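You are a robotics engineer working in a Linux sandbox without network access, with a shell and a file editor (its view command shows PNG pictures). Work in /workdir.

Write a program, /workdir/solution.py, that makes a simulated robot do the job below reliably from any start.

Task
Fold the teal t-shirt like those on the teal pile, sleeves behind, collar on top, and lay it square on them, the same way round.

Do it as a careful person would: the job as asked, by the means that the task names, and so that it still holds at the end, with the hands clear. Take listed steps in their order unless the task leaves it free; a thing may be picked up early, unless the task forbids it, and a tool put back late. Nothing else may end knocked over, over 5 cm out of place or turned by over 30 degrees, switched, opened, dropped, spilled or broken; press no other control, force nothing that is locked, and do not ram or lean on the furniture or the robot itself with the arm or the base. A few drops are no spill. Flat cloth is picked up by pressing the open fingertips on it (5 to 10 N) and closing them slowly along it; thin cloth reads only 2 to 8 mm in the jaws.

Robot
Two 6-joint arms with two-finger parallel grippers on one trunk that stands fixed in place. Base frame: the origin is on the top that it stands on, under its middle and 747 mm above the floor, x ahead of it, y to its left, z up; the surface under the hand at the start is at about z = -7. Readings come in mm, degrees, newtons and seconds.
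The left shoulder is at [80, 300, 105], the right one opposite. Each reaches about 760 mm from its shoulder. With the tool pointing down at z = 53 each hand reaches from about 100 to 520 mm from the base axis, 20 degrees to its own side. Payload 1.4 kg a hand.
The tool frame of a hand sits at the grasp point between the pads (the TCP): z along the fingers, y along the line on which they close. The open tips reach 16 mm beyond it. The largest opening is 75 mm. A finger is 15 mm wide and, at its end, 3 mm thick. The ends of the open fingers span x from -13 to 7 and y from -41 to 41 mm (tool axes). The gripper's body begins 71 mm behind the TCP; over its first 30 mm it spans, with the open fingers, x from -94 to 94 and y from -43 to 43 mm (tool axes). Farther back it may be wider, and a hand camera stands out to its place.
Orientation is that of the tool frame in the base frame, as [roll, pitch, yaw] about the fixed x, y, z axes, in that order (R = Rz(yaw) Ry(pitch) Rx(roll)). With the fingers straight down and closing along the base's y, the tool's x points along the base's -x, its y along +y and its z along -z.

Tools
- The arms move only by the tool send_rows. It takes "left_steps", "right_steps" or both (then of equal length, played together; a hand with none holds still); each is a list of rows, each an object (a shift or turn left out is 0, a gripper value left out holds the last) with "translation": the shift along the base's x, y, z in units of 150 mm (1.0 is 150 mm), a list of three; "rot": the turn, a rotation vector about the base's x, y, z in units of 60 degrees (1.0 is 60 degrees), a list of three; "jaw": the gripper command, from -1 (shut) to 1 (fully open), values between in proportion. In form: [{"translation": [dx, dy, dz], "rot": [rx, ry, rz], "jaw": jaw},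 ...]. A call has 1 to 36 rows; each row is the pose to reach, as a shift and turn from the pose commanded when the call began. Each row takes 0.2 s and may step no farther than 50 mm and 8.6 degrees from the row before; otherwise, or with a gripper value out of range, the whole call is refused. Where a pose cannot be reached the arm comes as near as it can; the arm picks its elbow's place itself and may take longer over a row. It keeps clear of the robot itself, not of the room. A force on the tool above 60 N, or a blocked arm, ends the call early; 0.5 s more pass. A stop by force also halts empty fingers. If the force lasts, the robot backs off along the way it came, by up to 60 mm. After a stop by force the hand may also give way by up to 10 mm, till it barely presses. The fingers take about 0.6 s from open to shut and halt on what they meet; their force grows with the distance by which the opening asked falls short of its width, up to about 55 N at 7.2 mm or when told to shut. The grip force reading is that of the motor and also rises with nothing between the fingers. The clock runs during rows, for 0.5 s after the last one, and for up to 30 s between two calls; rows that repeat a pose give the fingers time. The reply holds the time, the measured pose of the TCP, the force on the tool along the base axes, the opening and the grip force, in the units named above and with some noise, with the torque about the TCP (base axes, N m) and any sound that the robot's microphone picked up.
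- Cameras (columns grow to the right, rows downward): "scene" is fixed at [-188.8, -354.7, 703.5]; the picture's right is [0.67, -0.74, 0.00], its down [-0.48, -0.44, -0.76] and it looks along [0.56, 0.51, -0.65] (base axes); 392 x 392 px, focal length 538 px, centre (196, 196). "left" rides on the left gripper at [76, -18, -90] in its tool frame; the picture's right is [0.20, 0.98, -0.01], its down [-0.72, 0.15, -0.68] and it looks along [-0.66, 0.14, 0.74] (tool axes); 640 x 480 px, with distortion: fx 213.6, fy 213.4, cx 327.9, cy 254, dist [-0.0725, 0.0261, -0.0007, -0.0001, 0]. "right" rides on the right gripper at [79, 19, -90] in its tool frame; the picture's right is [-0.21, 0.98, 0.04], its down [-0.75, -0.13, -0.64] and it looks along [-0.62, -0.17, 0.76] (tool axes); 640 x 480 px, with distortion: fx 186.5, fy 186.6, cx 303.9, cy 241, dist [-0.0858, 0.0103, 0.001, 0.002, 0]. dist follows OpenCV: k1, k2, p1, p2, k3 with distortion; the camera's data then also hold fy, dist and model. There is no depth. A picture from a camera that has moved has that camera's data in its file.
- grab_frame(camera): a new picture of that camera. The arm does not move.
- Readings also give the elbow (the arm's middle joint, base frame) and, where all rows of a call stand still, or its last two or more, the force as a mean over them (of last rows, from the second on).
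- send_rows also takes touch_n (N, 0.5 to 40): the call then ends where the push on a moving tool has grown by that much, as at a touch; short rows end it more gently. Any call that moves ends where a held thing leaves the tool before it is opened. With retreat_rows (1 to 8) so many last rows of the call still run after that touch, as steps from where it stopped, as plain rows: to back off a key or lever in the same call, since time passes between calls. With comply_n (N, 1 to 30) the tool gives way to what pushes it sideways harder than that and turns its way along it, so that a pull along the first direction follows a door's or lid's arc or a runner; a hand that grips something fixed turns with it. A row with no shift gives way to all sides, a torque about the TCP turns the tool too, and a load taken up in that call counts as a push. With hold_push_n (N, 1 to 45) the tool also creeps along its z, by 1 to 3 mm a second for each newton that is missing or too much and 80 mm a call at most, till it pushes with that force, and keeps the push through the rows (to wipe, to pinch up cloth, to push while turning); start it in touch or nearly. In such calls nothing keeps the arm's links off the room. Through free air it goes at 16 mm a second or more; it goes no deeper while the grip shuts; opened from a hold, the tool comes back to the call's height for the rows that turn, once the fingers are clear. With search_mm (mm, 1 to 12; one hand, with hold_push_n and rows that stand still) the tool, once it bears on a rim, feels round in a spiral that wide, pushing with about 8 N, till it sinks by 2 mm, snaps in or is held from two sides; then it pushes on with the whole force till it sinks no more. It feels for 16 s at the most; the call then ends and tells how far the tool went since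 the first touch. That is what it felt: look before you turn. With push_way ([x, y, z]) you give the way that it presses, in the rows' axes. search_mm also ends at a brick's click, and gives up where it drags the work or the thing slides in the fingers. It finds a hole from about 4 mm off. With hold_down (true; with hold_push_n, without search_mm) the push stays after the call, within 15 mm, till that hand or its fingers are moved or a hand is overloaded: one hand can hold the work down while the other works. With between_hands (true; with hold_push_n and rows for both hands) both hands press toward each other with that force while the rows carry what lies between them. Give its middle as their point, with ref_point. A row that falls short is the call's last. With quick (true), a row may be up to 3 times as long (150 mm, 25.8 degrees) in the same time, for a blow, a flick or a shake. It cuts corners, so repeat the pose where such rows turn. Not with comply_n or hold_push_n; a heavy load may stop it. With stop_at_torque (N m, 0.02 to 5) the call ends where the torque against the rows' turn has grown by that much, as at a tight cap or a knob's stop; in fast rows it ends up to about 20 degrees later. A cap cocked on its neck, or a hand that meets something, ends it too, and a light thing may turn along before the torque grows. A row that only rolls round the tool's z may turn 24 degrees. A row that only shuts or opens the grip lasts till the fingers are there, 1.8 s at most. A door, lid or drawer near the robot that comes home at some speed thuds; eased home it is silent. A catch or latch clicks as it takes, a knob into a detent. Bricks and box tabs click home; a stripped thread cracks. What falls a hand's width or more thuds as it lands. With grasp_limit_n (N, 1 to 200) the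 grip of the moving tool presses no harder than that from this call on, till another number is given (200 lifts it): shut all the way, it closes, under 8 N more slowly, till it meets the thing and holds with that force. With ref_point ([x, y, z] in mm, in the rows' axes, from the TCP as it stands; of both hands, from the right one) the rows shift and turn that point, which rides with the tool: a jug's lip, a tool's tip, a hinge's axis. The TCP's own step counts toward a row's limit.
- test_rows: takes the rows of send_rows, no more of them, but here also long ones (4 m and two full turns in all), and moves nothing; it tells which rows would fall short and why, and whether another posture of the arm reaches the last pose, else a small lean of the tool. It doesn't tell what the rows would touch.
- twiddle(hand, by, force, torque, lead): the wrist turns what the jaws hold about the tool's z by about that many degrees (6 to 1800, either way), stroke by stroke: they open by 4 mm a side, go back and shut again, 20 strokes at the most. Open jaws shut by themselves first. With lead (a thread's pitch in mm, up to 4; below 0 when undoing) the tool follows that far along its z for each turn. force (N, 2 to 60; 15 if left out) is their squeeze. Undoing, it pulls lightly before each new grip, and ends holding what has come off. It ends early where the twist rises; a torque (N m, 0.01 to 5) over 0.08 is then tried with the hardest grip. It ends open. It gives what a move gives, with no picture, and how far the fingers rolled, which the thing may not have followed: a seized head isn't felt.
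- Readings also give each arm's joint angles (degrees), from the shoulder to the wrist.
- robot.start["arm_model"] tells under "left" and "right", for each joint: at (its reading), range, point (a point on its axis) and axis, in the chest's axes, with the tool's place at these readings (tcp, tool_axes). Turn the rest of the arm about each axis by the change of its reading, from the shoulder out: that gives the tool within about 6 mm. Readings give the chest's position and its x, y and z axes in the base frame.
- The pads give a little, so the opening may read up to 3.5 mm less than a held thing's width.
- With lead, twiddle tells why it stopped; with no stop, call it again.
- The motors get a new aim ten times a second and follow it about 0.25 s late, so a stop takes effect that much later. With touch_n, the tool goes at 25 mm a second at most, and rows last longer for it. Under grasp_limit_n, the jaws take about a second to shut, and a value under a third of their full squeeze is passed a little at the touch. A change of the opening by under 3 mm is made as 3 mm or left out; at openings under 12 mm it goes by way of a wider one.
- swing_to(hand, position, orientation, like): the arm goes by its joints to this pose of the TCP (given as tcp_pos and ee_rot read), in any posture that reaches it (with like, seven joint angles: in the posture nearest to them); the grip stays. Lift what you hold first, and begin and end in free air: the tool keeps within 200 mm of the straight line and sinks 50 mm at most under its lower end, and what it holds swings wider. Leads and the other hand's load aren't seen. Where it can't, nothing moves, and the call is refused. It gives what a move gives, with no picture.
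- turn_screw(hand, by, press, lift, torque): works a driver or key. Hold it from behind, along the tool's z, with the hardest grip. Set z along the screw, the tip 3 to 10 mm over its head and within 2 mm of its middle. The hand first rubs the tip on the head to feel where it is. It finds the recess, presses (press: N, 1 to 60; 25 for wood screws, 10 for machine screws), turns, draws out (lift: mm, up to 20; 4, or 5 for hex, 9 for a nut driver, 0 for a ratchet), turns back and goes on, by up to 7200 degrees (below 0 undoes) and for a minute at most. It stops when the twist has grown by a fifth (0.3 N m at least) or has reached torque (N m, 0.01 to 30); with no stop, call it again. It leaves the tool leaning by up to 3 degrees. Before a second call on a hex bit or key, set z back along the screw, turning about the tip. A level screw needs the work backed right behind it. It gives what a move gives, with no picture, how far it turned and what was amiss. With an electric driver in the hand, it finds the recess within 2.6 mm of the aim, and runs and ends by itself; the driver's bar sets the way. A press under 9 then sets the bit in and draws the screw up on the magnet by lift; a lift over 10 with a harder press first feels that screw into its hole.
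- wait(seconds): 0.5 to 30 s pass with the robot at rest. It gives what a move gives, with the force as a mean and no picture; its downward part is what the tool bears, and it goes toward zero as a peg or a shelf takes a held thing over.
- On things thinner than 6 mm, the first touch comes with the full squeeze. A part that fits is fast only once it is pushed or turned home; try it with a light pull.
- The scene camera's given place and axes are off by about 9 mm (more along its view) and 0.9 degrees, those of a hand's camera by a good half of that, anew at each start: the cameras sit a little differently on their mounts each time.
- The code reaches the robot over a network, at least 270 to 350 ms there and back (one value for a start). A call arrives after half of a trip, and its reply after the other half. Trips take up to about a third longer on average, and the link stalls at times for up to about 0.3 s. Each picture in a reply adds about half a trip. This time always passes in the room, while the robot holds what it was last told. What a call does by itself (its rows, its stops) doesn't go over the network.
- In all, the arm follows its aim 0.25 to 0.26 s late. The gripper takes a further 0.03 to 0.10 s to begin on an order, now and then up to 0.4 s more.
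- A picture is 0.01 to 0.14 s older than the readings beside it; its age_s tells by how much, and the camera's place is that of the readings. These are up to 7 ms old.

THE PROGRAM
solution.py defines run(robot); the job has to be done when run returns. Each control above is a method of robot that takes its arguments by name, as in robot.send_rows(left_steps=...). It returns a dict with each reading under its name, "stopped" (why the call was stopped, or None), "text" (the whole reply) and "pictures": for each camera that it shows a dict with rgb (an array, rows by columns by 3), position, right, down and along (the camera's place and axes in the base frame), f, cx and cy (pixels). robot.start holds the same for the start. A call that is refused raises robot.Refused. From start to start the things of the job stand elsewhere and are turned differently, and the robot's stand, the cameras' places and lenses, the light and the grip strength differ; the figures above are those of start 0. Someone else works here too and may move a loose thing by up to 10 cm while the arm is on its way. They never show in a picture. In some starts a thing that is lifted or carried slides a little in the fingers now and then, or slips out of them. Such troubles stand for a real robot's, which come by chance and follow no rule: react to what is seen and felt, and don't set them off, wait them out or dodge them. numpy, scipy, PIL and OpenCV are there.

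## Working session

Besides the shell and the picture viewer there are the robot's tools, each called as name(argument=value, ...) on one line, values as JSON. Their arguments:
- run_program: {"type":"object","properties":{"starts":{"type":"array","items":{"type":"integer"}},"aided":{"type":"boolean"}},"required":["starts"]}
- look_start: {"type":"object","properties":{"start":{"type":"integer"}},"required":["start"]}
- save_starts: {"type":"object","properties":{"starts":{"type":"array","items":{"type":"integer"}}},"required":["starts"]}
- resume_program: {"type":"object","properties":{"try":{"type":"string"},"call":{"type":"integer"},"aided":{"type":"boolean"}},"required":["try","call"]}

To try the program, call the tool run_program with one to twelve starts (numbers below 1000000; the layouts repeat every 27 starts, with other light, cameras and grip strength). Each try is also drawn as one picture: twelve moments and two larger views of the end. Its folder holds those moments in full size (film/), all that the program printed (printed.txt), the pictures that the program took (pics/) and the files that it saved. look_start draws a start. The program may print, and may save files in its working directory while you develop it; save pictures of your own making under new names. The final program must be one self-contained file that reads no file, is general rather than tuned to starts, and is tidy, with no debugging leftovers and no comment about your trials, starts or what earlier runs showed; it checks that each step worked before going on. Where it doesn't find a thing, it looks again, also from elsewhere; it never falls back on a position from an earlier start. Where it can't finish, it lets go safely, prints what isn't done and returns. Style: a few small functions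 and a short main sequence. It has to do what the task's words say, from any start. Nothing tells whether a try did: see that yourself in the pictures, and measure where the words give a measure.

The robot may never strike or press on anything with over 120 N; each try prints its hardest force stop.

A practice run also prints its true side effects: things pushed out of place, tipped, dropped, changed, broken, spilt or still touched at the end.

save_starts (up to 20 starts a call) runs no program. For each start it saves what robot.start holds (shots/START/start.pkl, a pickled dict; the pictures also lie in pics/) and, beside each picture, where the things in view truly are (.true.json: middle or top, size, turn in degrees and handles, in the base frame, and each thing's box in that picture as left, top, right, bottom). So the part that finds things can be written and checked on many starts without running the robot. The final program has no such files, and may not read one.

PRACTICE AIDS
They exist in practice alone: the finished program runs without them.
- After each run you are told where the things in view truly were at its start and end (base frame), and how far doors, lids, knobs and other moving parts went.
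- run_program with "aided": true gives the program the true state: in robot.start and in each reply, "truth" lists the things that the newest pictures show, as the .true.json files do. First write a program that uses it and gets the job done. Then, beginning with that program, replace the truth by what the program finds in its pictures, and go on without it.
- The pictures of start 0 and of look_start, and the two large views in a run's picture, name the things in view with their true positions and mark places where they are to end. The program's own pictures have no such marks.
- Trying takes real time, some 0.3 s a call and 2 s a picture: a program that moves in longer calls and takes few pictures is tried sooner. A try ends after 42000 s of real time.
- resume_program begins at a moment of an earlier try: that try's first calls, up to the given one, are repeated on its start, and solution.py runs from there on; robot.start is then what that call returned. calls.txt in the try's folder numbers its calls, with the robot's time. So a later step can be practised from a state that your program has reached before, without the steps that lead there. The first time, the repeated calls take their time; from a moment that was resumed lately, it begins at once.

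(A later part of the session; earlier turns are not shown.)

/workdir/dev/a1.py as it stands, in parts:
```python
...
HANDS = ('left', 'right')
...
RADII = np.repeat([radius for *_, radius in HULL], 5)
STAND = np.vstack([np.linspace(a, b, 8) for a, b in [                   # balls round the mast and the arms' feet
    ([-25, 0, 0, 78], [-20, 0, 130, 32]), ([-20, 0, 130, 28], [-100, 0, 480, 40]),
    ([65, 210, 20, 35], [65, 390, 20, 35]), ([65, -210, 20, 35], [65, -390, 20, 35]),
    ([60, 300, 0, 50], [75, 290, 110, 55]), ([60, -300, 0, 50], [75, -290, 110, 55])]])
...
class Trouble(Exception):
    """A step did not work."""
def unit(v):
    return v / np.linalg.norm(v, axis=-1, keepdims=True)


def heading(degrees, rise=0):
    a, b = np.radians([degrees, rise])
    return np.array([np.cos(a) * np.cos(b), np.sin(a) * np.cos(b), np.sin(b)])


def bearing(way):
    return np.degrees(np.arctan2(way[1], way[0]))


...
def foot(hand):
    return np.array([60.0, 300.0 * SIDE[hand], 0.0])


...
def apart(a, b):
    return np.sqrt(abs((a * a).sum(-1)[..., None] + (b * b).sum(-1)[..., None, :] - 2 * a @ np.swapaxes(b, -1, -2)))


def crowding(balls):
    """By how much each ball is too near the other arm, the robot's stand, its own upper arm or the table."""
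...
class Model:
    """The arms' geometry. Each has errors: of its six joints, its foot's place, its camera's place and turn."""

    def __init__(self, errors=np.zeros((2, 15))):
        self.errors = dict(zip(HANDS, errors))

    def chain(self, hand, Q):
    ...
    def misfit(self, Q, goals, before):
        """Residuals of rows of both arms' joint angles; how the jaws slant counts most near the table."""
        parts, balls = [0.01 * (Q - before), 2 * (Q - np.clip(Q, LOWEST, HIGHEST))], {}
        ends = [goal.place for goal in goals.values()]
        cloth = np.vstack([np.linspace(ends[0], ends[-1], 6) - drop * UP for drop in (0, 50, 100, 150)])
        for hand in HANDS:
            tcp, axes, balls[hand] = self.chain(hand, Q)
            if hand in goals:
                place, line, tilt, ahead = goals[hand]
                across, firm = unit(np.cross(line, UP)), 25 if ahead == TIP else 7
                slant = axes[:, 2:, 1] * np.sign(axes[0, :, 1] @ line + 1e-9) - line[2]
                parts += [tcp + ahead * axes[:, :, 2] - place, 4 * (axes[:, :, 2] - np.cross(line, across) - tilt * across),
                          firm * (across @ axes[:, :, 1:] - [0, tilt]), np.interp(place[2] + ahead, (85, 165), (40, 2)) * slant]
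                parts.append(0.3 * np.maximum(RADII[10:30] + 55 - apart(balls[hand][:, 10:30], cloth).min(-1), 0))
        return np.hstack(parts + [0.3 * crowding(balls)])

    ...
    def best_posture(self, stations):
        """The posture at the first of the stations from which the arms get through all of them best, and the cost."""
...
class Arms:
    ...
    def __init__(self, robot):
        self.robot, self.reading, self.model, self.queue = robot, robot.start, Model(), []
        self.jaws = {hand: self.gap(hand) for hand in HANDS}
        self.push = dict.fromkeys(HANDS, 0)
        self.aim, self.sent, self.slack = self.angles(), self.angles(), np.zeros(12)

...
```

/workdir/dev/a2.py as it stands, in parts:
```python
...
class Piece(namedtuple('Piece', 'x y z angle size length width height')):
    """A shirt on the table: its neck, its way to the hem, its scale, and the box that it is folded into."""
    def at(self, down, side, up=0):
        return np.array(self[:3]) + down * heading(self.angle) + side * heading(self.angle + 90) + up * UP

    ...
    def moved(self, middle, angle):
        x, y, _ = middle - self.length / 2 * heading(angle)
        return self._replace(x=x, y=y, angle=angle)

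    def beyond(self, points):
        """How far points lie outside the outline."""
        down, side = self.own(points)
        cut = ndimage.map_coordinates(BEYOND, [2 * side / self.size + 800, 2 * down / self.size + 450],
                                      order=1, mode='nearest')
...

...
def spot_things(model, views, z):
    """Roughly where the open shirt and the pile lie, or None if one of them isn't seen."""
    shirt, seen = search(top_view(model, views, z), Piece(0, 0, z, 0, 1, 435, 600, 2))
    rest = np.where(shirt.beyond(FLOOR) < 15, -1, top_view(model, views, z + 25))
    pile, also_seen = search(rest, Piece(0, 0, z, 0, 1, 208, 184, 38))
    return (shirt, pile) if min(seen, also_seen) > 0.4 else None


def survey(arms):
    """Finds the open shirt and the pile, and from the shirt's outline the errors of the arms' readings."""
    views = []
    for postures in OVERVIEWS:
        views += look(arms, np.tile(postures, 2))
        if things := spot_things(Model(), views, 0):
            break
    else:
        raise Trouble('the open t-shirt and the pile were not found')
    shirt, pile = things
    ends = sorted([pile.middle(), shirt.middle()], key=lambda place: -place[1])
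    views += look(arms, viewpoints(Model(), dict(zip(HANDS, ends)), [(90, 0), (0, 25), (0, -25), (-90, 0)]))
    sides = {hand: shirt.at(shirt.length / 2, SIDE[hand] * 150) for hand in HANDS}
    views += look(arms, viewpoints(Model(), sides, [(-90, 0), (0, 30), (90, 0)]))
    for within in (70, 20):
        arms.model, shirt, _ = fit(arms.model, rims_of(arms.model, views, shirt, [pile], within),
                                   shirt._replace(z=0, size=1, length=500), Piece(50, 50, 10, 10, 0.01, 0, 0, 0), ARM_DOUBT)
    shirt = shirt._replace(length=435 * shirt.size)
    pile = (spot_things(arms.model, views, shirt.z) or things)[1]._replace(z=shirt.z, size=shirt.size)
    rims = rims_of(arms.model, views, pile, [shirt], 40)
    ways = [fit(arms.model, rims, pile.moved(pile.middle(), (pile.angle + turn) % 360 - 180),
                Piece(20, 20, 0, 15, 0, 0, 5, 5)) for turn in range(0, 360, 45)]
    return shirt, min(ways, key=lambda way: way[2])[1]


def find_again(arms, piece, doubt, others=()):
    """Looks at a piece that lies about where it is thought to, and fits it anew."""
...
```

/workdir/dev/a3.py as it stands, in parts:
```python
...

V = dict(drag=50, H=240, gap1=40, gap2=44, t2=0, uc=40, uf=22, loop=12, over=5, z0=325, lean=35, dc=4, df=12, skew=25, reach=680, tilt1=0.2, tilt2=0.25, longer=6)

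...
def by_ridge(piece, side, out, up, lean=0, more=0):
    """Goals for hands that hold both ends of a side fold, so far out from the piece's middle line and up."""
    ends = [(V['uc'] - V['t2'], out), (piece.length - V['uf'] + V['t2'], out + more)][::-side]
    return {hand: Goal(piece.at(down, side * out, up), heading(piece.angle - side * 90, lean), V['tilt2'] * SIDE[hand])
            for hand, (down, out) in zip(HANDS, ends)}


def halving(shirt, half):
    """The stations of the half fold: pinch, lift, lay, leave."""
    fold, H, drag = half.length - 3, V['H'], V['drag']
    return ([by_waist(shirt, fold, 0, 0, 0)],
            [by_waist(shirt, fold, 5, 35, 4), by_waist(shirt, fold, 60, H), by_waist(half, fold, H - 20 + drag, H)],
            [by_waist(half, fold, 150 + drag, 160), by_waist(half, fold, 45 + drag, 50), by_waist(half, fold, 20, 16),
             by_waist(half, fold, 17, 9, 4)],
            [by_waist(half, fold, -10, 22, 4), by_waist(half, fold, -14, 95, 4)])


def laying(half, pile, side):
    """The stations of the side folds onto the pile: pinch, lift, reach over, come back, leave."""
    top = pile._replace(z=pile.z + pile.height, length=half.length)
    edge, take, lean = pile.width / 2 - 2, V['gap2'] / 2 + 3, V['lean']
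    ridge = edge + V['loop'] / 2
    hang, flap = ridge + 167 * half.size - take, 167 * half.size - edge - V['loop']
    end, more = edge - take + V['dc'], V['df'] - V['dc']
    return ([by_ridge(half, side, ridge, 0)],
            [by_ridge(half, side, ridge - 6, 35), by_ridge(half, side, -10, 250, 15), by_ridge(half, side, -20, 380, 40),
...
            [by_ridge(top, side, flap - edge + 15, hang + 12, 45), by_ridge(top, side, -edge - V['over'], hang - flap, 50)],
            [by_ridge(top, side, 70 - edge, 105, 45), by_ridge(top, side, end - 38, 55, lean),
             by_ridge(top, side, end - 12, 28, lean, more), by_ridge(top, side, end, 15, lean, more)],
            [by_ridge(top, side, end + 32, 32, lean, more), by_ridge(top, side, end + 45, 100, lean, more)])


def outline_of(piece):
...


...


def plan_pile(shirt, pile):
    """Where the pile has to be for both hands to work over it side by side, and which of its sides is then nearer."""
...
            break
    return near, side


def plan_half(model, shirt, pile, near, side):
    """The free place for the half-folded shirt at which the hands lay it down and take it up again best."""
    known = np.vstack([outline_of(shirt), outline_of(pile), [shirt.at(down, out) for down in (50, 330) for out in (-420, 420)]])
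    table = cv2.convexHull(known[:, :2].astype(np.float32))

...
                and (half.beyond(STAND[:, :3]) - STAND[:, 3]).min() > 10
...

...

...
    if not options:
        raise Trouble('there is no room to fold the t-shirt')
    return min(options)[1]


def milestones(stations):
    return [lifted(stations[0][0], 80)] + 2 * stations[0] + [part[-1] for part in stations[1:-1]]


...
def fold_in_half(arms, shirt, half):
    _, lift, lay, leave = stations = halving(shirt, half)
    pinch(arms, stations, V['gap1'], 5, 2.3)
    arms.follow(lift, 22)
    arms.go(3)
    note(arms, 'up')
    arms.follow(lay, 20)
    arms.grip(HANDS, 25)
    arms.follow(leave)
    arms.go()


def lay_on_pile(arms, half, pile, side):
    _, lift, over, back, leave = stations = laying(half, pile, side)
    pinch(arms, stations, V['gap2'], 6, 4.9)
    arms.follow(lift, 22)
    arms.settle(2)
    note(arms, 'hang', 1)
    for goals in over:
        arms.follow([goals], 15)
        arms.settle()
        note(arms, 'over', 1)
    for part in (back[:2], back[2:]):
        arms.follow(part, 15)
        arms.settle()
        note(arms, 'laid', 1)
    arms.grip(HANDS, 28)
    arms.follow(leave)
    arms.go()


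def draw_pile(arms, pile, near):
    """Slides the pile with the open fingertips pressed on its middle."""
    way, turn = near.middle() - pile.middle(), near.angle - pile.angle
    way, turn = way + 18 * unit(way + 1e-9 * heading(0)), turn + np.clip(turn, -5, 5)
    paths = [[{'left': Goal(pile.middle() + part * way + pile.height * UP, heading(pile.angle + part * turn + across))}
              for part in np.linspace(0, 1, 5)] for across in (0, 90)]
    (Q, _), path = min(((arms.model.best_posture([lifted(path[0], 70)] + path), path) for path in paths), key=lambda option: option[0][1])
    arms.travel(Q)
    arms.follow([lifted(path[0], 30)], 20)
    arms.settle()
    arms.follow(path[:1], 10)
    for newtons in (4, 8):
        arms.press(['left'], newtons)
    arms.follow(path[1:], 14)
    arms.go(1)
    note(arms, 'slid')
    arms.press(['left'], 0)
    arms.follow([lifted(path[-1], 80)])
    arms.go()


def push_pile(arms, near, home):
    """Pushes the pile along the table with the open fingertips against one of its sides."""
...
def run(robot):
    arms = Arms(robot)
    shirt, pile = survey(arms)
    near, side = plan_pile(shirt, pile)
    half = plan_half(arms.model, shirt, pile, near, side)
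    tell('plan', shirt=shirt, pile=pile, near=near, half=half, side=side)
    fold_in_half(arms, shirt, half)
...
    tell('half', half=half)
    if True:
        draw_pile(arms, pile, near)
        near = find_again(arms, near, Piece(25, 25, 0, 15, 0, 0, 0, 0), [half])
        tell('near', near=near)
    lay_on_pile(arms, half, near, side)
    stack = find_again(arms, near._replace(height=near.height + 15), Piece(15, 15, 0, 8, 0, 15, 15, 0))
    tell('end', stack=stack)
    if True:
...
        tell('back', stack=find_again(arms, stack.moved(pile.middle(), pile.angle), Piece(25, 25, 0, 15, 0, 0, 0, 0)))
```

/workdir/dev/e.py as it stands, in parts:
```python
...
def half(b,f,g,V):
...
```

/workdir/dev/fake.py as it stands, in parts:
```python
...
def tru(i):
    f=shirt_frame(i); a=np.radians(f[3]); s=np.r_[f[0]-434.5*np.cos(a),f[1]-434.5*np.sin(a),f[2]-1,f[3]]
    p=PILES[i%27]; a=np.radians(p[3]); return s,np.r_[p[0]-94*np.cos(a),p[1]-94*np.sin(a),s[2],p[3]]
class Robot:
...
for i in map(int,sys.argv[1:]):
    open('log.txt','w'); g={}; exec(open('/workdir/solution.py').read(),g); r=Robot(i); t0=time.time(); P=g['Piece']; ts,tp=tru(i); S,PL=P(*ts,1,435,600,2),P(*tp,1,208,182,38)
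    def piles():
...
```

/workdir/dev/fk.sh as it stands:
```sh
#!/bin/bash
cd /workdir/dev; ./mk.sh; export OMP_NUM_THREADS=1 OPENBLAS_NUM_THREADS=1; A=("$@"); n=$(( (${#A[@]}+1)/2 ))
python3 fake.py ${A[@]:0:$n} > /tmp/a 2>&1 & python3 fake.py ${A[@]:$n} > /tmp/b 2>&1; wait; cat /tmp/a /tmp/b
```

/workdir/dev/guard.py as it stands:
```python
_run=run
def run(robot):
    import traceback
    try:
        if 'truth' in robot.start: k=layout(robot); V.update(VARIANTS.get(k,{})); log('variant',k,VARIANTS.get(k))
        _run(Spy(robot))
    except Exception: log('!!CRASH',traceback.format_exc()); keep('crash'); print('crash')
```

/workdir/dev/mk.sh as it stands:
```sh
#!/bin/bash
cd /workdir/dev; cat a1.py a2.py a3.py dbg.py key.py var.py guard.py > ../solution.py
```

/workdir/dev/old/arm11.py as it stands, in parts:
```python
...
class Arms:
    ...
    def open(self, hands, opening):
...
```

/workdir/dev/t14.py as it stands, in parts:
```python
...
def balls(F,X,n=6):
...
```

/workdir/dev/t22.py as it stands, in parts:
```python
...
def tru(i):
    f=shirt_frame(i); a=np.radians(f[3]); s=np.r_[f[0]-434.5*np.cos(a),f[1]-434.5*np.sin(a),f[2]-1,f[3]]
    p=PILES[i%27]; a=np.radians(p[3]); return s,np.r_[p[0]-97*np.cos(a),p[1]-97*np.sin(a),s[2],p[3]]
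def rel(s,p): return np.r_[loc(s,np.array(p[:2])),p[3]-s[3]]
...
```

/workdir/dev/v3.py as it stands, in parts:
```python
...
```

```bash
cd /workdir/dev; python3 - <<'E'
s=open('a2.py').read()
s=s.replace("""        return np.max([cut, down - self.length, abs(side) - self.width / 2], 0)""","""        hem = 2 * self.length + 0.4 * self.height - 435 * self.size
        flap = np.maximum(hem - down, abs(side) - 167 * self.size)
        return np.max([np.minimum(cut, flap), down - self.length, abs(side) - self.width / 2], 0)""")
s=s.replace("Piece(0, 0, z, 0, 1, 215, 190, 38))","Piece(0, 0, z, 0, 1, 208, 184, 38))").replace("Piece(20, 20, 0, 15, 0, 10, 10, 8))","Piece(20, 20, 0, 15, 0, 0, 5, 5))")
open('a2.py','w').write(s)
s=open('a3.py').read()
s=s.replace("fold, H, drag = half.length + 4,","fold, H, drag = half.length - 3,")
s=s.replace("""by_ridge(half, side, -25, 250, 15), by_ridge(half, side, -70, 340, 35),
             by_ridge(top, side, edge + 60, V['z0'], 40)],""","""by_ridge(half, side, -10, 250, 15), by_ridge(half, side, -20, 380, 40),
             by_ridge(top, side, edge + 30, V['z0'], 45)],""").replace("z0=285","z0=325").replace("skew=50, reach=715","skew=25, reach=680")
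a=s.index("def plan_pile"); b=s.index("def milestones")
s=s[:a]+'''def reaches(goals):
    return np.array([np.hypot(*(goal.place - foot(hand))[:2]) for hand, goal in goals.items()])


def plan_pile(shirt, pile):
    """Where the pile has to be for both hands to work over it side by side, and which of its sides is then nearer."""
    side = 1 if pile.angle > -30 else -1
    for middle in np.linspace(pile.middle(), shirt.at(280, 0), 40):
        square = side * 90 + 0.7 * bearing(sum(unit(middle - foot(hand)) for hand in HANDS))
        near = pile.moved(middle, np.clip(pile.angle, square - V['skew'], square + V['skew']))
        if reaches(by_ridge(near, side, -95, 0)).max() < V['reach'] and reaches(by_ridge(near, side, 95, 0)).min() > 260:
            break
    return near, side


def plan_half(model, shirt, pile, near, side):
    """The free place for the half-folded shirt at which the hands lay it down and take it up again best."""
    known = np.vstack([outline_of(shirt), outline_of(pile), [shirt.at(down, out) for down in (50, 330) for out in (-420, 420)]])
    table = cv2.convexHull(known[:, :2].astype(np.float32))

    def free(half):
        rim = outline_of(half)
        return (min(cv2.pointPolygonTest(table, point[:2].tolist(), True) for point in rim) > -40
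                and (half.beyond(STAND[:, :3]) - STAND[:, 3]).min() > 10
                and all(min(other.beyond(rim).min(), half.beyond(outline_of(other)).min()) > 15 for other in (pile, near))
                and min(near.beyond(np.array([goal.place for goal in by_ridge(half, side, 95, 0).values()]))) > 100)

    def ways(half):
        return milestones(halving(shirt, half)), milestones(laying(half, near, side))

    options, shape = [], shirt._replace(length=pile.length + V['longer'], height=14)
    for angle in range(0, side * 61, side * 10):
        places = [shape.moved(np.array([x, y, 0]), angle) for x, y in product(range(280, 560, 20), range(-300, 200, 20))]
        places.sort(key=lambda half: sum(((reaches(goals) - 400) ** 4).sum() for way in ways(half) for goals in way))
        if half := next(filter(free, places), None):
            options.append((sum(model.best_posture(way)[1] for way in ways(half)), half))
    if not options:
        raise Trouble('there is no room to fold the t-shirt')
    return min(options)[1]


'''+s[b:]
s=s.replace("tilt2=0.25)","tilt2=0.25, longer=6)").replace("V['gap2'], 6, 4.2)","V['gap2'], 6, 4.9)")
s=s.replace("half = find_again(arms, half, Piece(20, 20, 0, 8, 0, 15, 0, 0), [pile])","half = find_again(arms, half._replace(width=334), Piece(20, 20, 0, 8, 0, 0, 0, 0), [pile])._replace(width=600)")
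s=s.replace("way + 20 * unit(way), turn + np.clip(turn, -13, 13)","way + 18 * unit(way + 1e-9 * heading(0)), turn + np.clip(turn, -5, 5)")
s=s.replace("        push_pile(arms, near, pile)\n","        draw_pile(arms, near._replace(height=near.height + 15), pile)\n")
s=s.replace("if np.linalg.norm(near.middle() - pile.middle()) > 1:","if True:").replace("if np.linalg.norm(near.middle() - pile.middle()) > 15:","if True:")
open('a3.py','w').write(s)
s=open('fake.py').read()
s=s.replace("P(*tp,1,214,190,38)","P(*tp,1,208,182,38)").replace("p[0]-97*np.cos(a),p[1]-97*np.sin(a)","p[0]-94*np.cos(a),p[1]-94*np.sin(a)")
open('fake.py','w').write(s)
E
time ./fk.sh $(seq 0 26)
```

```text
0 sim 218 cpu 16 (389,331,-5) (392,170,77) (360,-180,40) 1 (0,79,9) (8,51,2,8) 130s:PILE8l4 132s:22floor 132s:PILE-4l4 170s:26arms
1 sim 218 cpu 15 (401,407,-11) (396,298,86) (380,-60,40) 1 (0,18,42) (8,216,8,14) 159s:PILE-18r5 164s:PILE-18r5 168s:PILE-18r5
2 sim 214 cpu 15 (433,335,-6) (430,273,84) (380,-80,40) 1 (0,21,36) (8,108,7,11) 127s:PILE7l4 158s:PILE-17r5 163s:PILE-18r5 167s:PILE-14r5
3 sim 221 cpu 16 (428,492,26) (432,265,83) (400,-80,40) 1 (0,21,74) (8,99,6,10) 125s:PILE6l4 127s:PILE-5l4 157s:PILE-18r5 163s:PILE-18r5 167s:PILE-14r5
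4 sim 220 cpu 14 (329,422,-5) (375,108,72) (340,-240,40) 1 (2,159,4) (118,26,5,8) 136s:PILE8l4 138s:24floor 138s:PILE-6l4 141s:PILE-0l4
5 sim 223 cpu 11 (599,205,-51) (497,101,-59) (280,-100,0) -1 (0,165,2) (218,5,5,8) 98s:PILE-5l4 131s:24arms 136s:23arms 137s:23floor
6 sim 222 cpu 15 (377,473,5) (387,146,75) (320,-180,40) 1 (0,129,2) (23,35,10,8) 133s:PILE7l4 137s:PILE-9l4 139s:PILE-20l4 142s:PILE-15l4
7 sim 216 cpu 15 (408,365,14) (402,290,85) (360,-60,40) 1 (0,18,15) (8,188,7,12) 129s:PILE7l4 159s:PILE-18r5 164s:PILE-18r5 168s:PILE-16r5
8 sim 218 cpu 15 (439,405,3) (423,272,84) (400,-80,40) 1 (0,21,74) (8,120,6,10) 128s:PILE3l4 159s:PILE-18r5 165s:PILE-18r5 169s:PILE-15r5
9 sim 216 cpu 15 (364,439,48) (399,291,86) (380,-60,40) 1 (0,18,42) (8,199,7,12) 128s:PILE5l4 159s:PILE-18r5 164s:PILE-18r5 168s:PILE-16r5
10 sim 216 cpu 15 (404,437,-14) (402,286,85) (380,-60,40) 1 (0,18,42) (8,182,7,11) 127s:PILE9l4 129s:PILE-2l4 159s:PILE-18r5 165s:PILE-18r5 169s:PILE-18r5
11 sim 210 cpu 14 (428,245,8) (428,245,82) (400,-100,40) 1 (0,24,66) (8,87,4,8) 122s:PILE6l4 123s:PILE-5l4
12 sim 214 cpu 14 (407,336,13) (409,285,85) (380,-60,40) 1 (0,17,42) (8,166,7,12) 124s:PILE8l4 126s:PILE-3l4 157s:PILE-18r5 162s:PILE-18r5 166s:PILE-15r5
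13 sim 209 cpu 14 (405,347,-2) (401,293,86) (380,-60,30) 1 (0,22,6) (8,196,7,13) 153s:PILE-18r4 159s:PILE-34r4 162s:PILE-26r4
14 sim 215 cpu 15 (395,466,23) (412,289,85) (380,-60,40) 1 (0,18,42) (8,162,8,13) 128s:PILE1l4 159s:PILE-18r5 164s:PILE-18r5 168s:PILE-15r5
15 sim 218 cpu 15 (402,397,16) (385,137,74) (340,-220,30) 1 (0,143,4) (23,35,2,8) 134s:PILE8l4
16 sim 223 cpu 17 (259,47,56) (299,-1,65) (500,-300,60) 1 (340,257,417) (113,96,6,8) 134s:44floor
17 sim 211 cpu 16 (473,273,-3) (466,248,81) (360,-100,40) 1 (0,29,11) (8,58,6,10)
18 sim 218 cpu 15 (476,358,2) (460,247,81) (360,-80,50) 1 (0,31,46) (8,61,6,9) 51s:PILE4l4 53s:PILE-10l4 132s:PILE-1l4 133s:PILE-17l4
19 sim 216 cpu 15 (378,411,-70) (395,135,-70) (380,-160,-40) -1 (0,74,246) (8,8,6,8)
crash
20 CRASH Traceback (most recent call last):
  File "<string>", line 750, in run
  File "<string>", line 694, in run
  File "<string>", line 584, in plan_half
Trouble: there is no room to fold the t-shirt


21 sim 219 cpu 16 (387,404,20) (372,100,72) (300,-240,30) 1 (0,217,1) (82,55,2,8) 135s:PILE-2l4 139s:PILE3l4
22 sim 219 cpu 12 (336,430,-3) (382,129,74) (340,-200,50) 1 (0,149,9) (73,31,2,8) 131s:PILE9l4 136s:PILE-6l4 138s:23stand 138s:PILE-25l4 141s:PILE-11l4
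23 sim 217 cpu 15 (464,398,-11) (444,259,82) (400,-80,40) 1 (0,21,74) (8,83,6,10) 126s:PILE3l4 127s:PILE-10l4 131s:PILE8l4
24 sim 215 cpu 14 (416,358,9) (412,282,85) (380,-60,40) 1 (0,18,42) (8,156,7,11) 126s:PILE6l4 127s:PILE-6l4 158s:PILE-18r5 163s:PILE-18r5 167s:PILE-15r5
25 sim 221 cpu 11 (376,376,15) (380,123,73) (300,-200,50) 1 (0,528,45) (241,31,2,8) 55s:PILE2l4 57s:PILE-11l4 68s:23arms 71s:26arms 137s:PILE2l4 138s:24stand 138s:PILE-22l4 142s:27root 142s:PILE-13l4
26 sim 214 cpu 14 (412,440,64) (397,298,86) (360,-40,40) 1 (0,16,21) (8,28,5,183) 124s:PILE7l4 126s:PILE-5l4 156s:PILE-18r5 162s:PILE-18r5 166s:PILE-16r5
real	3m27.888s
user	6m21.343s
sys	0m1.762s
```

```bash
cd /workdir/dev; python3 - <<'E'
s=open('a1.py').read()
s=s.replace("""    def __init__(self, errors=np.zeros((2, 15))):
        self.errors = dict(zip(HANDS, errors))
""","""    def __init__(self, errors=np.zeros((2, 15)), pile=np.zeros((1, 3))):
        self.errors, self.pile = dict(zip(HANDS, errors)), pile

    def minding(self, pile):
        return Model(self.errors.values(), np.array([pile.at(*spot) for spot in product((30, 105, 180), (-60, 0, 60))]))
""")
s=s.replace("""        return np.hstack(parts + [0.3 * crowding(balls)])""","""                parts.append(0.3 * np.maximum(RADII[10:30] + 60 - apart(balls[hand][:, 10:30], self.pile).min(-1), 0))
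        return np.hstack(parts + [0.3 * crowding(balls)])""")
open('a1.py','w').write(s)
s=open('a3.py').read()
a=s.index("def plan_pile"); b=s.index("def milestones")
s=s[:a]+'''def on_table(piece, shirt, pile):
    """Whether a piece stays on the part of the table that the shirt and the pile were seen to lie on."""
    known = np.vstack([outline_of(shirt), outline_of(pile), [shirt.at(*spot) for spot in product((50, 330), (-420, 420))]])
    table = cv2.convexHull(known[:, :2].astype(np.float32))
    return min(cv2.pointPolygonTest(table, point[:2].tolist(), True) for point in outline_of(piece)) > -40


def half_places(shirt, pile, near, side):
    """For each of several turns, the free place for the half-folded shirt that is most easily reached."""
    def strain(half):
        stations = milestones(halving(shirt, half)) + laying(half, near, side)[0]
        return sum(((reaches(goals) - 400) ** 4).sum() for goals in stations)

    def free(half):
        gaps = [min(other.beyond(outline_of(half)).min(), half.beyond(outline_of(other)).min()) for other in (pile, near)]
        return min(*gaps, *(half.beyond(STAND[:, :3]) - STAND[:, 3] + 10)) > 20 and on_table(half, shirt, pile)

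    shape = shirt._replace(length=pile.length + V['longer'], height=14)
    for turn in (15, 30, 42, 55):
        places = [shape.moved(np.array([x, y, 0]), side * turn) for x, y in product(range(280, 560, 20), range(-300, 100, 20))]
        yield from sorted(filter(free, places), key=strain)[:1]


def plan(model, shirt, pile):
    """Where to lay the half-folded shirt, where to draw the pile, and which of their sides then faces the robot."""
    side, options = 1 if pile.angle > -30 else -1, []
    for y, x in product((220, 140, 60, -100), (430, 360, 490, 290)):
        near = pile.moved(np.array([x, y, 0]), side * 66 + y / 18)
        if on_table(near, shirt, pile) and min(options, default=[np.inf])[0] > 200:
            options += [(model.minding(pile).best_posture(milestones(halving(shirt, half)))[1]
                         + model.minding(near).best_posture(milestones(laying(half, near, side)))[1], half, near, side)
                        for half in half_places(shirt, pile, near, side)]
    if not options:
        raise Trouble('there is no room to fold the t-shirt')
    return min(options)[1:]


'''+s[b:]
s=s.replace("""    near, side = plan_pile(shirt, pile)
    half = plan_half(arms.model, shirt, pile, near, side)
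""","""    half, near, side = plan(arms.model, shirt, pile)
    arms.model = arms.model.minding(pile)
""").replace("""    lay_on_pile(arms, half, near, side)
""","""    arms.model = arms.model.minding(near)
    lay_on_pile(arms, half, near, side)
""")
open('a3.py','w').write(s)
E
time ./fk.sh $(seq 0 26)
```

```text
0 sim 215 cpu 12 (389,331,-5) (430,220,78) (380,-120,42) 1 (0,33,34) (9,78,3,8) 125s:PILE2l4 127s:PILE-11l4 130s:PILE7l4
1 sim 215 cpu 13 (401,407,-11) (430,220,78) (360,-120,30) 1 (0,35,2) (8,79,3,8) 129s:PILE5l4
2 sim 219 cpu 13 (433,335,-6) (430,220,78) (360,-100,42) 1 (0,31,14) (19,78,3,8) 53s:PILE1l4 130s:PILE-2l4 132s:PILE-13l4 136s:PILE-5l4
3 sim 214 cpu 27 (428,492,26) (490,220,78) (380,-80,42) 1 (0,22,45) (34,20,5,8) 120s:PILE7l4 126s:PILE-6l4 127s:PILE-26l4 131s:PILE-2l4
4 sim 222 cpu 28 (329,422,-5) (430,140,74) (360,-180,42) 1 (2,90,11) (20,13,2,8) 132s:PILE9l4 138s:PILE-5l4 139s:PILE-21l4 143s:PILE-16l4
5 sim 209 cpu 20 (599,205,-51) (490,220,-54) (280,-40,-15) -1 (0,83,2) (11,7,7,8) 55s:PILE8l4
6 sim 218 cpu 59 (377,473,5) (430,220,78) (400,-120,42) 1 (0,31,71) (12,78,3,8) 129s:PILE-2l4 131s:PILE-11l4 135s:PILE7l4
7 sim 213 cpu 13 (408,365,14) (430,220,78) (360,-120,30) 1 (0,35,2) (8,79,3,8) 127s:PILE5l4
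8 sim 213 cpu 13 (439,405,3) (430,220,78) (380,-120,42) 1 (0,34,34) (9,78,3,8) 125s:PILE2l4 127s:PILE-11l4 131s:PILE7l4
9 sim 215 cpu 28 (364,439,48) (490,220,78) (380,-80,42) 1 (0,22,45) (34,20,5,8) 121s:PILE7l4 128s:PILE-6l4 129s:PILE-26l4 133s:PILE-2l4
10 sim 216 cpu 68 (404,437,-14) (430,140,74) (380,-180,42) 1 (0,70,27) (35,14,2,8) 132s:PILE-6l4 134s:PILE-30l4 137s:PILE-23l4
11 sim 214 cpu 74 (428,245,8) (430,140,74) (380,-180,42) 1 (0,69,27) (35,14,2,8) 131s:PILE-6l4 133s:PILE-30l4 136s:PILE-23l4
12 sim 216 cpu 72 (407,336,13) (430,140,74) (380,-180,42) 1 (0,70,27) (35,14,2,8) 133s:PILE-6l4 134s:PILE-30l4 138s:PILE-23l4
13 sim 218 cpu 12 (405,347,-2) (430,220,78) (360,-120,30) 1 (0,35,2) (8,79,3,8) 130s:PILE5l4
14 sim 222 cpu 52 (395,466,23) (490,60,69) (280,-140,15) 1 (0,45,2) (14,12,9,38) 83s:23root 139s:PILE7l5
15 sim 213 cpu 13 (402,397,16) (430,220,78) (360,-100,42) 1 (0,30,14) (19,78,3,8) 125s:PILE-2l4 127s:PILE-13l4 130s:PILE-5l4
16 sim 230 cpu 14 (259,47,56) (290,-100,60) (540,-260,15) 1 (340,40,572) (747,187,9,50) 141s:58floor 141s:PILE9l5 145s:38floor
17 sim 215 cpu 13 (473,273,-3) (430,220,78) (360,-120,30) 1 (0,35,2) (8,79,3,8) 128s:PILE5l4
18 sim 218 cpu 26 (476,358,2) (490,220,78) (380,-80,42) 1 (5,23,45) (34,20,5,8) 51s:PILE4l4 53s:PILE-5l4 126s:PILE7l4 132s:PILE-6l4 134s:PILE-26l4 138s:PILE-2l4
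19 sim 204 cpu 67 (378,411,-70) (430,220,-54) (360,-120,-42) -1 (0,37,169) (8,9,5,8)
20 sim 219 cpu 13 (348,436,5) (430,220,78) (340,-120,30) 1 (2,54,2) (8,79,3,8) 132s:PILE5l4
21 sim 212 cpu 13 (387,404,20) (430,220,78) (360,-100,42) 1 (0,30,14) (19,78,3,8) 125s:PILE-2l4 126s:PILE-13l4 130s:PILE-5l4
22 sim 215 cpu 13 (336,430,-3) (430,220,78) (380,-120,42) 1 (0,34,34) (9,78,3,8) 127s:PILE2l4 128s:PILE-11l4 132s:PILE7l4
23 sim 212 cpu 13 (464,398,-11) (430,220,78) (380,-120,42) 1 (0,33,34) (9,78,3,8) 124s:PILE2l4 126s:PILE-11l4 130s:PILE7l4
24 sim 213 cpu 13 (416,358,9) (430,220,78) (360,-120,30) 1 (0,35,2) (8,79,3,8) 127s:PILE5l4
25 sim 216 cpu 13 (376,376,15) (430,220,78) (360,-120,30) 1 (0,35,2) (8,79,3,8) 130s:PILE5l4
26 sim 218 cpu 14 (412,440,64) (430,220,78) (340,-100,42) 1 (0,38,5) (19,78,3,8) 128s:PILE1l4 130s:PILE-11l4 134s:PILE9l4
real	7m35.167s
user	11m55.556s
sys	0m1.764s
```

```bash
cd /workdir/dev; python3 - <<'E'
s=open('a3.py').read()
s=s.replace("""    for y, x in product((220, 140, 60, -100), (430, 360, 490, 290)):
        near = pile.moved(np.array([x, y, 0]), side * 66 + y / 18)
        if on_table(near, shirt, pile) and min(options, default=[np.inf])[0] > 200:""","""    spots = [pile.moved(np.array([x, y, 0]), side * 66 + y / 18) for x, y in product((465, 435, 400, 350), (210, 150))]
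    for near in spots + [pile]:
        if on_table(near, shirt, pile) and min(options, default=[np.inf])[0] > 260:""")
s=s.replace("""        return min(*gaps, *(half.beyond(STAND[:, :3]) - STAND[:, 3] + 10)) > 20 and""","""        gaps += [(half.beyond(STAND[:, :3]) - STAND[:, 3]).min() + 10, *near.beyond(half.at(half.length, side * 95)[None]) - 60]
        return min(gaps) > 20 and""")
open('a3.py','w').write(s)
E
time ./fk.sh 0 1 3 4 5 9 11 12 16 19 23 26
```

```text
0 sim 213 cpu 12 (389,331,-5) (435,210,78) (380,-120,42) 1 (0,33,34) (14,65,2,8) 125s:PILE-3l4 127s:PILE-15l4 130s:PILE0l4
1 sim 216 cpu 13 (401,407,-11) (435,210,78) (360,-120,42) 1 (0,40,13) (11,65,2,8) 131s:PILE6l4 132s:PILE-6l4 136s:PILE2l4
3 sim 215 cpu 13 (428,492,26) (465,210,78) (400,-120,42) 1 (0,31,71) (11,28,3,8) 126s:PILE1l4 128s:PILE-10l4 132s:PILE6l4
4 sim 222 cpu 13 (329,422,-5) (435,150,74) (360,-180,42) 1 (2,90,11) (11,15,2,8) 138s:PILE3l4 139s:PILE-10l4 143s:PILE-5l4
5 sim 208 cpu 39 (599,205,-51) (400,210,-54) (340,-140,-42) -1 (0,52,146) (8,32,6,8) 55s:PILE8l4
9 sim 215 cpu 13 (364,439,48) (465,210,78) (400,-120,42) 1 (0,31,71) (11,28,3,8) 126s:PILE1l4 127s:PILE-10l4 131s:PILE6l4
11 sim 213 cpu 19 (428,245,8) (435,150,74) (380,-180,42) 1 (0,69,27) (19,14,2,8) 131s:PILE-6l4 132s:PILE-21l4 136s:PILE-18l4
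12 sim 215 cpu 13 (407,336,13) (465,150,74) (380,-180,42) 1 (0,70,27) (11,11,2,8) 133s:PILE5l4 134s:PILE-5l4 138s:PILE1l4
16 sim 229 cpu 14 (259,47,56) (259,47,56) (380,-300,42) 1 (340,184,42) (54,54,6,18) 132s:27floor 180s:32root
19 sim 212 cpu 61 (378,411,-70) (378,411,-70) (380,80,-42) -1 (0,22,45) (8,21,140,39)
23 sim 211 cpu 13 (464,398,-11) (465,210,78) (380,-120,42) 1 (0,33,34) (11,28,3,8) 124s:PILE6l4 126s:PILE-4l4 130s:PILE2l4
26 sim 218 cpu 13 (412,440,64) (435,210,78) (340,-120,30) 1 (0,53,2) (8,65,2,8) 129s:PILE9l4 130s:PILE-2l4
real	2m15.038s
user	3m57.053s
sys	0m0.983s
```

```bash
cd /workdir/dev; sed -i "s/note(arms, 'up')/note(arms, 'up', 1)/" a3.py; ./mk.sh
```

```text
(no output)
```

run_program(starts=[0,1,3,4,5,9,11,12,13,19,23,26], aided=true)

```text
start 0: the program ran to its end; ended at 247 s after 106 calls; force stops 0; side effects: none; picture: runs/019_start0/film.png
truly, at the start (base frame, mm): teal t-shirt middle [320.0, -64.0, -5.0], its own corners (two of the hem, then the upper outer ends) [[555.0, -226.0, -6.0], [548.0, 107.0, -5.0], [201.0, 186.0, -5.0], [210.0, -318.0, -5.0]], the middle of its top edge [117.0, -68.0, -6.0], 100% lying open; folded teal t-shirt middle [379.0, 332.0, 22.0]; folded teal t-shirt middle [385.0, 326.0, 2.0]
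truly, at the end (base frame, mm): teal t-shirt middle [347.0, 323.0, 38.0], its own corners (two of the hem, then the upper outer ends) [[451.0, 341.0, 26.0], [413.0, 353.0, 23.0], [349.0, 378.0, 27.0], [391.0, 280.0, 44.0]], the middle of its top edge [457.0, 332.0, 31.0], 26% lying open; folded teal t-shirt middle [345.0, 332.0, 18.0]; folded teal t-shirt middle [352.0, 329.0, 1.0]

start 1: the program ran to its end; ended at 235 s after 109 calls; force stops 0; side effects: none; picture: runs/019_start1/film.png
truly, at the start (base frame, mm): teal t-shirt middle [304.0, -23.0, 1.0], its own corners (two of the hem, then the upper outer ends) [[544.0, -177.0, 1.0], [527.0, 156.0, 1.0], [177.0, 223.0, 1.0], [203.0, -280.0, 1.0]], the middle of its top edge [102.0, -33.0, 1.0], 100% lying open; folded teal t-shirt middle [391.0, 409.0, 29.0]; folded teal t-shirt middle [396.0, 403.0, 9.0]
truly, at the end (base frame, mm): teal t-shirt middle [390.0, 424.0, 42.0], its own corners (two of the hem, then the upper outer ends) [[454.0, 382.0, 31.0], [485.0, 375.0, 36.0], [427.0, 465.0, 37.0], [399.0, 370.0, 28.0]], the middle of its top edge [500.0, 397.0, 41.0], 28% lying open; folded teal t-shirt middle [401.0, 408.0, 23.0]; folded teal t-shirt middle [407.0, 403.0, 6.0]

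start 3: the program ran to its end; ended at 249 s after 110 calls; force stops 0; side effects: none; picture: runs/019_start3/film.png
truly, at the start (base frame, mm): teal t-shirt middle [359.0, 56.0, 1.0], its own corners (two of the hem, then the upper outer ends) [[618.0, -64.0, 1.0], [556.0, 263.0, 1.0], [200.0, 283.0, 2.0], [294.0, -213.0, 2.0]], the middle of its top edge [160.0, 18.0, 1.0], 100% lying open; folded teal t-shirt middle [419.0, 488.0, 29.0]; folded teal t-shirt middle [427.0, 486.0, 9.0]
truly, at the end (base frame, mm): teal t-shirt middle [392.0, 470.0, 43.0], its own corners (two of the hem, then the upper outer ends) [[469.0, 567.0, 32.0], [412.0, 542.0, 31.0], [347.0, 546.0, 38.0], [447.0, 458.0, 38.0]], the middle of its top edge [502.0, 506.0, 40.0], 25% lying open; folded teal t-shirt middle [394.0, 480.0, 23.0]; folded teal t-shirt middle [402.0, 480.0, 7.0]

start 4: the program ran to its end; ended at 253 s after 110 calls; force stops 0; side effects: none; picture: runs/019_start4/film.png
truly, at the start (base frame, mm): teal t-shirt middle [314.0, -7.0, -2.0], its own corners (two of the hem, then the upper outer ends) [[561.0, -150.0, -3.0], [528.0, 181.0, -2.0], [176.0, 232.0, -2.0], [225.0, -270.0, -2.0]], the middle of its top edge [112.0, -27.0, -3.0], 100% lying open; folded teal t-shirt middle [319.0, 423.0, 25.0]; folded teal t-shirt middle [325.0, 417.0, 5.0]
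truly, at the end (base frame, mm): teal t-shirt middle [286.0, 403.0, 41.0], its own corners (two of the hem, then the upper outer ends) [[389.0, 442.0, 32.0], [371.0, 427.0, 32.0], [294.0, 461.0, 31.0], [325.0, 372.0, 40.0]], the middle of its top edge [395.0, 419.0, 39.0], 27% lying open; folded teal t-shirt middle [283.0, 409.0, 21.0]; folded teal t-shirt middle [290.0, 407.0, 4.0]

start 5: the program ran to its end; ended at 248 s after 115 calls; force stops 0; side effects: none; picture: runs/019_start5/film.png
truly, at the start (base frame, mm): teal t-shirt middle [296.0, 12.0, 1.0], its own corners (two of the hem, then the upper outer ends) [[388.0, -260.0, 0.0], [364.0, 16.0, 14.0], [365.0, 281.0, -1.0], [59.0, -120.0, 0.0]], the middle of its top edge [142.0, 134.0, 0.0], 96% lying open; folded teal t-shirt middle [593.0, 213.0, 28.0]; folded teal t-shirt middle [593.0, 205.0, 8.0]
truly, at the end (base frame, mm): teal t-shirt middle [587.0, 216.0, 41.0], its own corners (two of the hem, then the upper outer ends) [[621.0, 152.0, 35.0], [600.0, 111.0, 43.0], [588.0, 186.0, 28.0], [573.0, 239.0, 31.0]], the middle of its top edge [618.0, 108.0, 44.0], 24% lying open; folded teal t-shirt middle [552.0, 200.0, 22.0]; folded teal t-shirt middle [549.0, 191.0, 6.0]

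start 9: the program ran to its end; ended at 258 s after 113 calls; force stops 0; side effects: none; picture: runs/019_start9/film.png
truly, at the start (base frame, mm): teal t-shirt middle [392.0, -12.0, -2.0], its own corners (two of the hem, then the upper outer ends) [[638.0, -156.0, -2.0], [607.0, 175.0, -2.0], [254.0, 229.0, -1.0], [301.0, -273.0, -1.0]], the middle of its top edge [190.0, -30.0, -2.0], 100% lying open; folded teal t-shirt middle [357.0, 432.0, 26.0]; folded teal t-shirt middle [366.0, 433.0, 6.0]
truly, at the end (base frame, mm): teal t-shirt middle [349.0, 416.0, 42.0], its own corners (two of the hem, then the upper outer ends) [[413.0, 505.0, 30.0], [359.0, 478.0, 25.0], [332.0, 424.0, 25.0], [401.0, 409.0, 44.0]], the middle of its top edge [427.0, 494.0, 36.0], 25% lying open; folded teal t-shirt middle [339.0, 423.0, 21.0]; folded teal t-shirt middle [347.0, 426.0, 4.0]

start 11: the program ran to its end; ended at 259 s after 113 calls; force stops 0; side effects: none; picture: runs/019_start11/film.png
truly, at the start (base frame, mm): teal t-shirt middle [323.0, -125.0, 1.0], its own corners (two of the hem, then the upper outer ends) [[561.0, -282.0, 0.0], [548.0, 51.0, 1.0], [200.0, 123.0, 1.0], [218.0, -381.0, 1.0]], the middle of its top edge [121.0, -132.0, 0.0], 100% lying open; folded teal t-shirt middle [418.0, 244.0, 28.0]; folded teal t-shirt middle [425.0, 239.0, 8.0]
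truly, at the end (base frame, mm): teal t-shirt middle [409.0, 241.0, 44.0], its own corners (two of the hem, then the upper outer ends) [[479.0, 291.0, 39.0], [474.0, 308.0, 33.0], [423.0, 314.0, 32.0], [440.0, 208.0, 55.0]], the middle of its top edge [488.0, 315.0, 40.0], 25% lying open; folded teal t-shirt middle [398.0, 236.0, 23.0]; folded teal t-shirt middle [406.0, 237.0, 7.0]

start 12: the program ran to its end; ended at 240 s after 106 calls; force stops 0; side effects: none; picture: runs/019_start12/film.png
truly, at the start (base frame, mm): teal t-shirt middle [345.0, -71.0, -2.0], its own corners (two of the hem, then the upper outer ends) [[583.0, -222.0, -4.0], [567.0, 111.0, -3.0], [193.0, 133.0, -4.0], [239.0, -321.0, -3.0]], the middle of its top edge [149.0, -70.0, -4.0], 99% lying open; folded teal t-shirt middle [397.0, 334.0, 25.0]; folded teal t-shirt middle [404.0, 330.0, 5.0]
truly, at the end (base frame, mm): teal t-shirt middle [373.0, 322.0, 40.0], its own corners (two of the hem, then the upper outer ends) [[462.0, 367.0, 28.0], [419.0, 369.0, 24.0], [368.0, 368.0, 27.0], [425.0, 294.0, 49.0]], the middle of its top edge [475.0, 367.0, 31.0], 25% lying open; folded teal t-shirt middle [373.0, 331.0, 20.0]; folded teal t-shirt middle [380.0, 330.0, 3.0]

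start 13: the program ran to its end; ended at 252 s after 106 calls; force stops 0; side effects: none; picture: runs/019_start13/film.png
truly, at the start (base frame, mm): teal t-shirt middle [301.0, -10.0, 1.0], its own corners (two of the hem, then the upper outer ends) [[543.0, -157.0, 0.0], [515.0, 175.0, 0.0], [187.0, 121.0, 10.0], [200.0, -266.0, 0.0]], the middle of its top edge [103.0, -18.0, 0.0], 100% lying open; folded teal t-shirt middle [395.0, 347.0, 28.0]; folded teal t-shirt middle [401.0, 341.0, 8.0]
truly, at the end (base frame, mm): teal t-shirt middle [367.0, 347.0, 43.0], its own corners (two of the hem, then the upper outer ends) [[463.0, 411.0, 32.0], [441.0, 396.0, 32.0], [372.0, 427.0, 36.0], [403.0, 319.0, 39.0]], the middle of its top edge [474.0, 365.0, 36.0], 25% lying open; folded teal t-shirt middle [360.0, 351.0, 23.0]; folded teal t-shirt middle [368.0, 349.0, 6.0]

start 19: the program ran to its end; ended at 254 s after 112 calls; force stops 0; side effects: none; picture: runs/019_start19/film.png
truly, at the start (base frame, mm): teal t-shirt middle [327.0, -19.0, 0.0], its own corners (two of the hem, then the upper outer ends) [[558.0, -187.0, 0.0], [560.0, 146.0, 0.0], [214.0, 234.0, 1.0], [211.0, -270.0, 1.0]], the middle of its top edge [125.0, -18.0, 0.0], 100% lying open; folded teal t-shirt middle [375.0, 420.0, 28.0]; folded teal t-shirt middle [372.0, 412.0, 8.0]
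truly, at the end (base frame, mm): teal t-shirt middle [391.0, 404.0, 43.0], its own corners (two of the hem, then the upper outer ends) [[324.0, 504.0, 40.0], [350.0, 463.0, 37.0], [348.0, 394.0, 26.0], [410.0, 445.0, 36.0]], the middle of its top edge [344.0, 509.0, 46.0], 28% lying open; folded teal t-shirt middle [373.0, 421.0, 24.0]; folded teal t-shirt middle [370.0, 413.0, 6.0]

start 23: the program ran to its end; ended at 190 s after 83 calls; force stops 0; side effects: od pile was pushed out of place; od tee is still touched; picture: runs/019_start23/film.png
truly, at the start (base frame, mm): teal t-shirt middle [324.0, -53.0, -4.0], its own corners (two of the hem, then the upper outer ends) [[555.0, -221.0, -4.0], [556.0, 112.0, -4.0], [210.0, 199.0, -3.0], [209.0, -305.0, -4.0]], the middle of its top edge [121.0, -52.0, -4.0], 100% lying open; folded teal t-shirt middle [454.0, 400.0, 24.0]; folded teal t-shirt middle [459.0, 393.0, 4.0]
truly, at the end (base frame, mm): teal t-shirt middle [472.0, 200.0, 46.0], its own corners (two of the hem, then the upper outer ends) [[430.0, 121.0, 33.0], [420.0, 114.0, 37.0], [493.0, 173.0, 45.0], [407.0, 201.0, 34.0]], the middle of its top edge [456.0, 100.0, 43.0], 22% lying open; folded teal t-shirt middle [459.0, 205.0, 21.0]; folded teal t-shirt middle [466.0, 209.0, 3.0]
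crash

start 26: the program ran to its end; ended at 258 s after 117 calls; force stops 0; side effects: none; picture: runs/019_start26/film.png
truly, at the start (base frame, mm): teal t-shirt middle [284.0, -21.0, -1.0], its own corners (two of the hem, then the upper outer ends) [[516.0, -187.0, -2.0], [516.0, 146.0, -1.0], [170.0, 231.0, -1.0], [170.0, -274.0, -1.0]], the middle of its top edge [82.0, -21.0, -2.0], 100% lying open; folded teal t-shirt middle [408.0, 431.0, 26.0]; folded teal t-shirt middle [416.0, 434.0, 6.0]
truly, at the end (base frame, mm): teal t-shirt middle [423.0, 441.0, 41.0], its own corners (two of the hem, then the upper outer ends) [[414.0, 333.0, 36.0], [367.0, 388.0, 44.0], [450.0, 423.0, 26.0], [455.0, 388.0, 29.0]], the middle of its top edge [329.0, 377.0, 53.0], 28% lying open; folded teal t-shirt middle [401.0, 412.0, 21.0]; folded teal t-shirt middle [409.0, 418.0, 5.0]
```

```bash
cd /workdir/dev; export OMP_NUM_THREADS=1; python3 v3.py 19 half half 8 3; cp m.png m1.png; python3 v3.py 19 end stack 48 4; cp m.png m2.png;  python3 v3.py 19 back stack 48 4; for s in 0 1 3 4 5 9 11 12 13 19 23 26; do echo -n "$s: "; grep -E '^(shut|hang|laid)' ../runs/019_start$s/log.txt | sed -E 's/^(\w).*gap ([0-9.]+) .*gap ([0-9.]+)/\1 \2,\3/' | tr '\n' ' '; echo; grep -h -E 'STOP|Trouble:' ../runs/019_start$s/log.txt | cut -c1-220; done
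```

```text
0: s 3.9,3.6 s 6.3,6.6 h 4.2,5.1 l 3.9,4.8 l 3.9,4.8 
!!STOP 175.9 None left hand out of reach, approached as far as the arm can: row 33 (row 33: joint 4 at its end (1 is at the shoulder); short by 13.0 mm and 1.0 degrees)
!!STOP 182.3 None left hand out of reach, approached as far as the arm can: row 27 (row 27: joint 4 at its end (1 is at the shoulder); short by 5.0 mm and 3.0 degrees)
1: s 4.3,3.0 s 5.9,6.2 h 5.4,4.6 l 5.4,4.6 l 5.4,4.6 
3: s 3.1,4.1 s 4.4,6.1 s 5.4,6.1 h 4.4,4.4 l 3.7,4.4 l 3.7,4.4 
4: s 4.3,3.1 s 4.6,6.0 s 6.8,5.2 h 6.1,4.6 l 4.6,4.5 l 4.6,4.5 
!!STOP 185.2 None left hand out of reach, approached as far as the arm can: row 30 (row 30: joint 4 at its end (1 is at the shoulder); short by 24.0 mm and 2.0 degrees)
!!STOP 187.0 None left hand out of reach, approached as far as the arm can: row 5 (row 5: joint 4, 5 at its end (1 is at the shoulder); short by 13.0 mm and 2.0 degrees)
5: s 3.6,4.0 s 4.6,7.0 s 4.0,7.0 s 4.0,7.0 h 3.6,6.2 l 3.6,6.0 l 3.6,6.0 
!!STOP 171.7 None right hand out of reach, approached as far as the arm can: row 18 (row 18: joint 4 at its end (1 is at the shoulder); short by 8.0 mm and 6.0 degrees)
9: s 3.8,3.4 s 5.0,4.3 s 5.0,6.3 h 3.2,4.9 l 3.1,4.7 l 3.1,4.7 
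!!STOP 184.1 None left hand out of reach, approached as far as the arm can: row 23 (row 23: the arm can't take that pose from this posture; short by 21.0 mm and 4.0 degrees)
!!STOP 186.6 None left hand out of reach, approached as far as the arm can: row 6 (row 6: joint 4, 5 at its end (1 is at the shoulder); short by 12.0 mm and 1.0 degrees)
!!STOP 187.9 None left hand out of reach, approached as far as the arm can: row 1 (row 1: joint 4, 5 at its end (1 is at the shoulder); short by 14.0 mm and 1.0 degrees)
!!STOP 189.3 None left hand out of reach, approached as far as the arm can: row 2 (row 2: joint 4, 5 at its end (1 is at the shoulder); short by 13.0 mm and 1.0 degrees)
11: s 3.6,4.0 s 4.0,5.6 s 4.4,5.6 s 7.2,5.6 h 6.4,5.2 l 6.0,5.2 l 6.0,5.2 
!!STOP 190.3 None left hand out of reach, approached as far as the arm can: row 33 (row 33: joint 4 at its end (1 is at the shoulder); short by 12.0 mm and 1.0 degrees)
!!STOP 194.3 None left hand out of reach, approached as far as the arm can: row 16 (row 16: joint 4 at its end (1 is at the shoulder); short by 6.0 mm and 6.0 degrees)
12: s 4.0,4.0 s 8.1,6.8 h 3.8,6.1 l 3.4,4.7 l 3.4,4.7 
13: s 3.6,3.1 s 5.0,7.2 h 4.3,6.7 l 4.3,6.7 l 4.3,6.7 
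19: s 3.9,4.3 s 5.1,3.9 s 5.1,5.1 h 4.7,4.7 l 4.7,4.7 l 4.7,4.3 
!!STOP 184.5 None left hand out of reach, approached as far as the arm can: row 28 (row 28: joint 4 at its end (1 is at the shoulder); short by 11.0 mm and 4.0 degrees)
23: s 4.4,3.7 s 5.2,4.8 s 5.2,5.9 h 4.4,4.8 l 4.1,4.8 
!!STOP 190.1 stopped in row 6 (right hand): the arm was blocked; the commanded pose is now the measured one
<run_path>.Trouble: a move was stopped: stopped in row 6 (right hand): the arm was blocked; the commanded pose is now the measured one
26: s 4.5,4.5 s 4.2,6.5 s 3.5,6.5 s 4.5,6.5 h 4.2,4.8 l 4.0,4.5 l 4.0,4.5 
!!STOP 182.1 None right hand out of reach, approached as far as the arm can: row 21 (row 21: joint 4 at its end (1 is at the shoulder); short by 4.0 mm and 3.0 degrees)
!!STOP 188.1 None right hand out of reach, approached as far as the arm can: row 26 (row 26: joint 6 at its end (1 is at the shoulder); short by 3.0 mm and 3.0 degrees)
```

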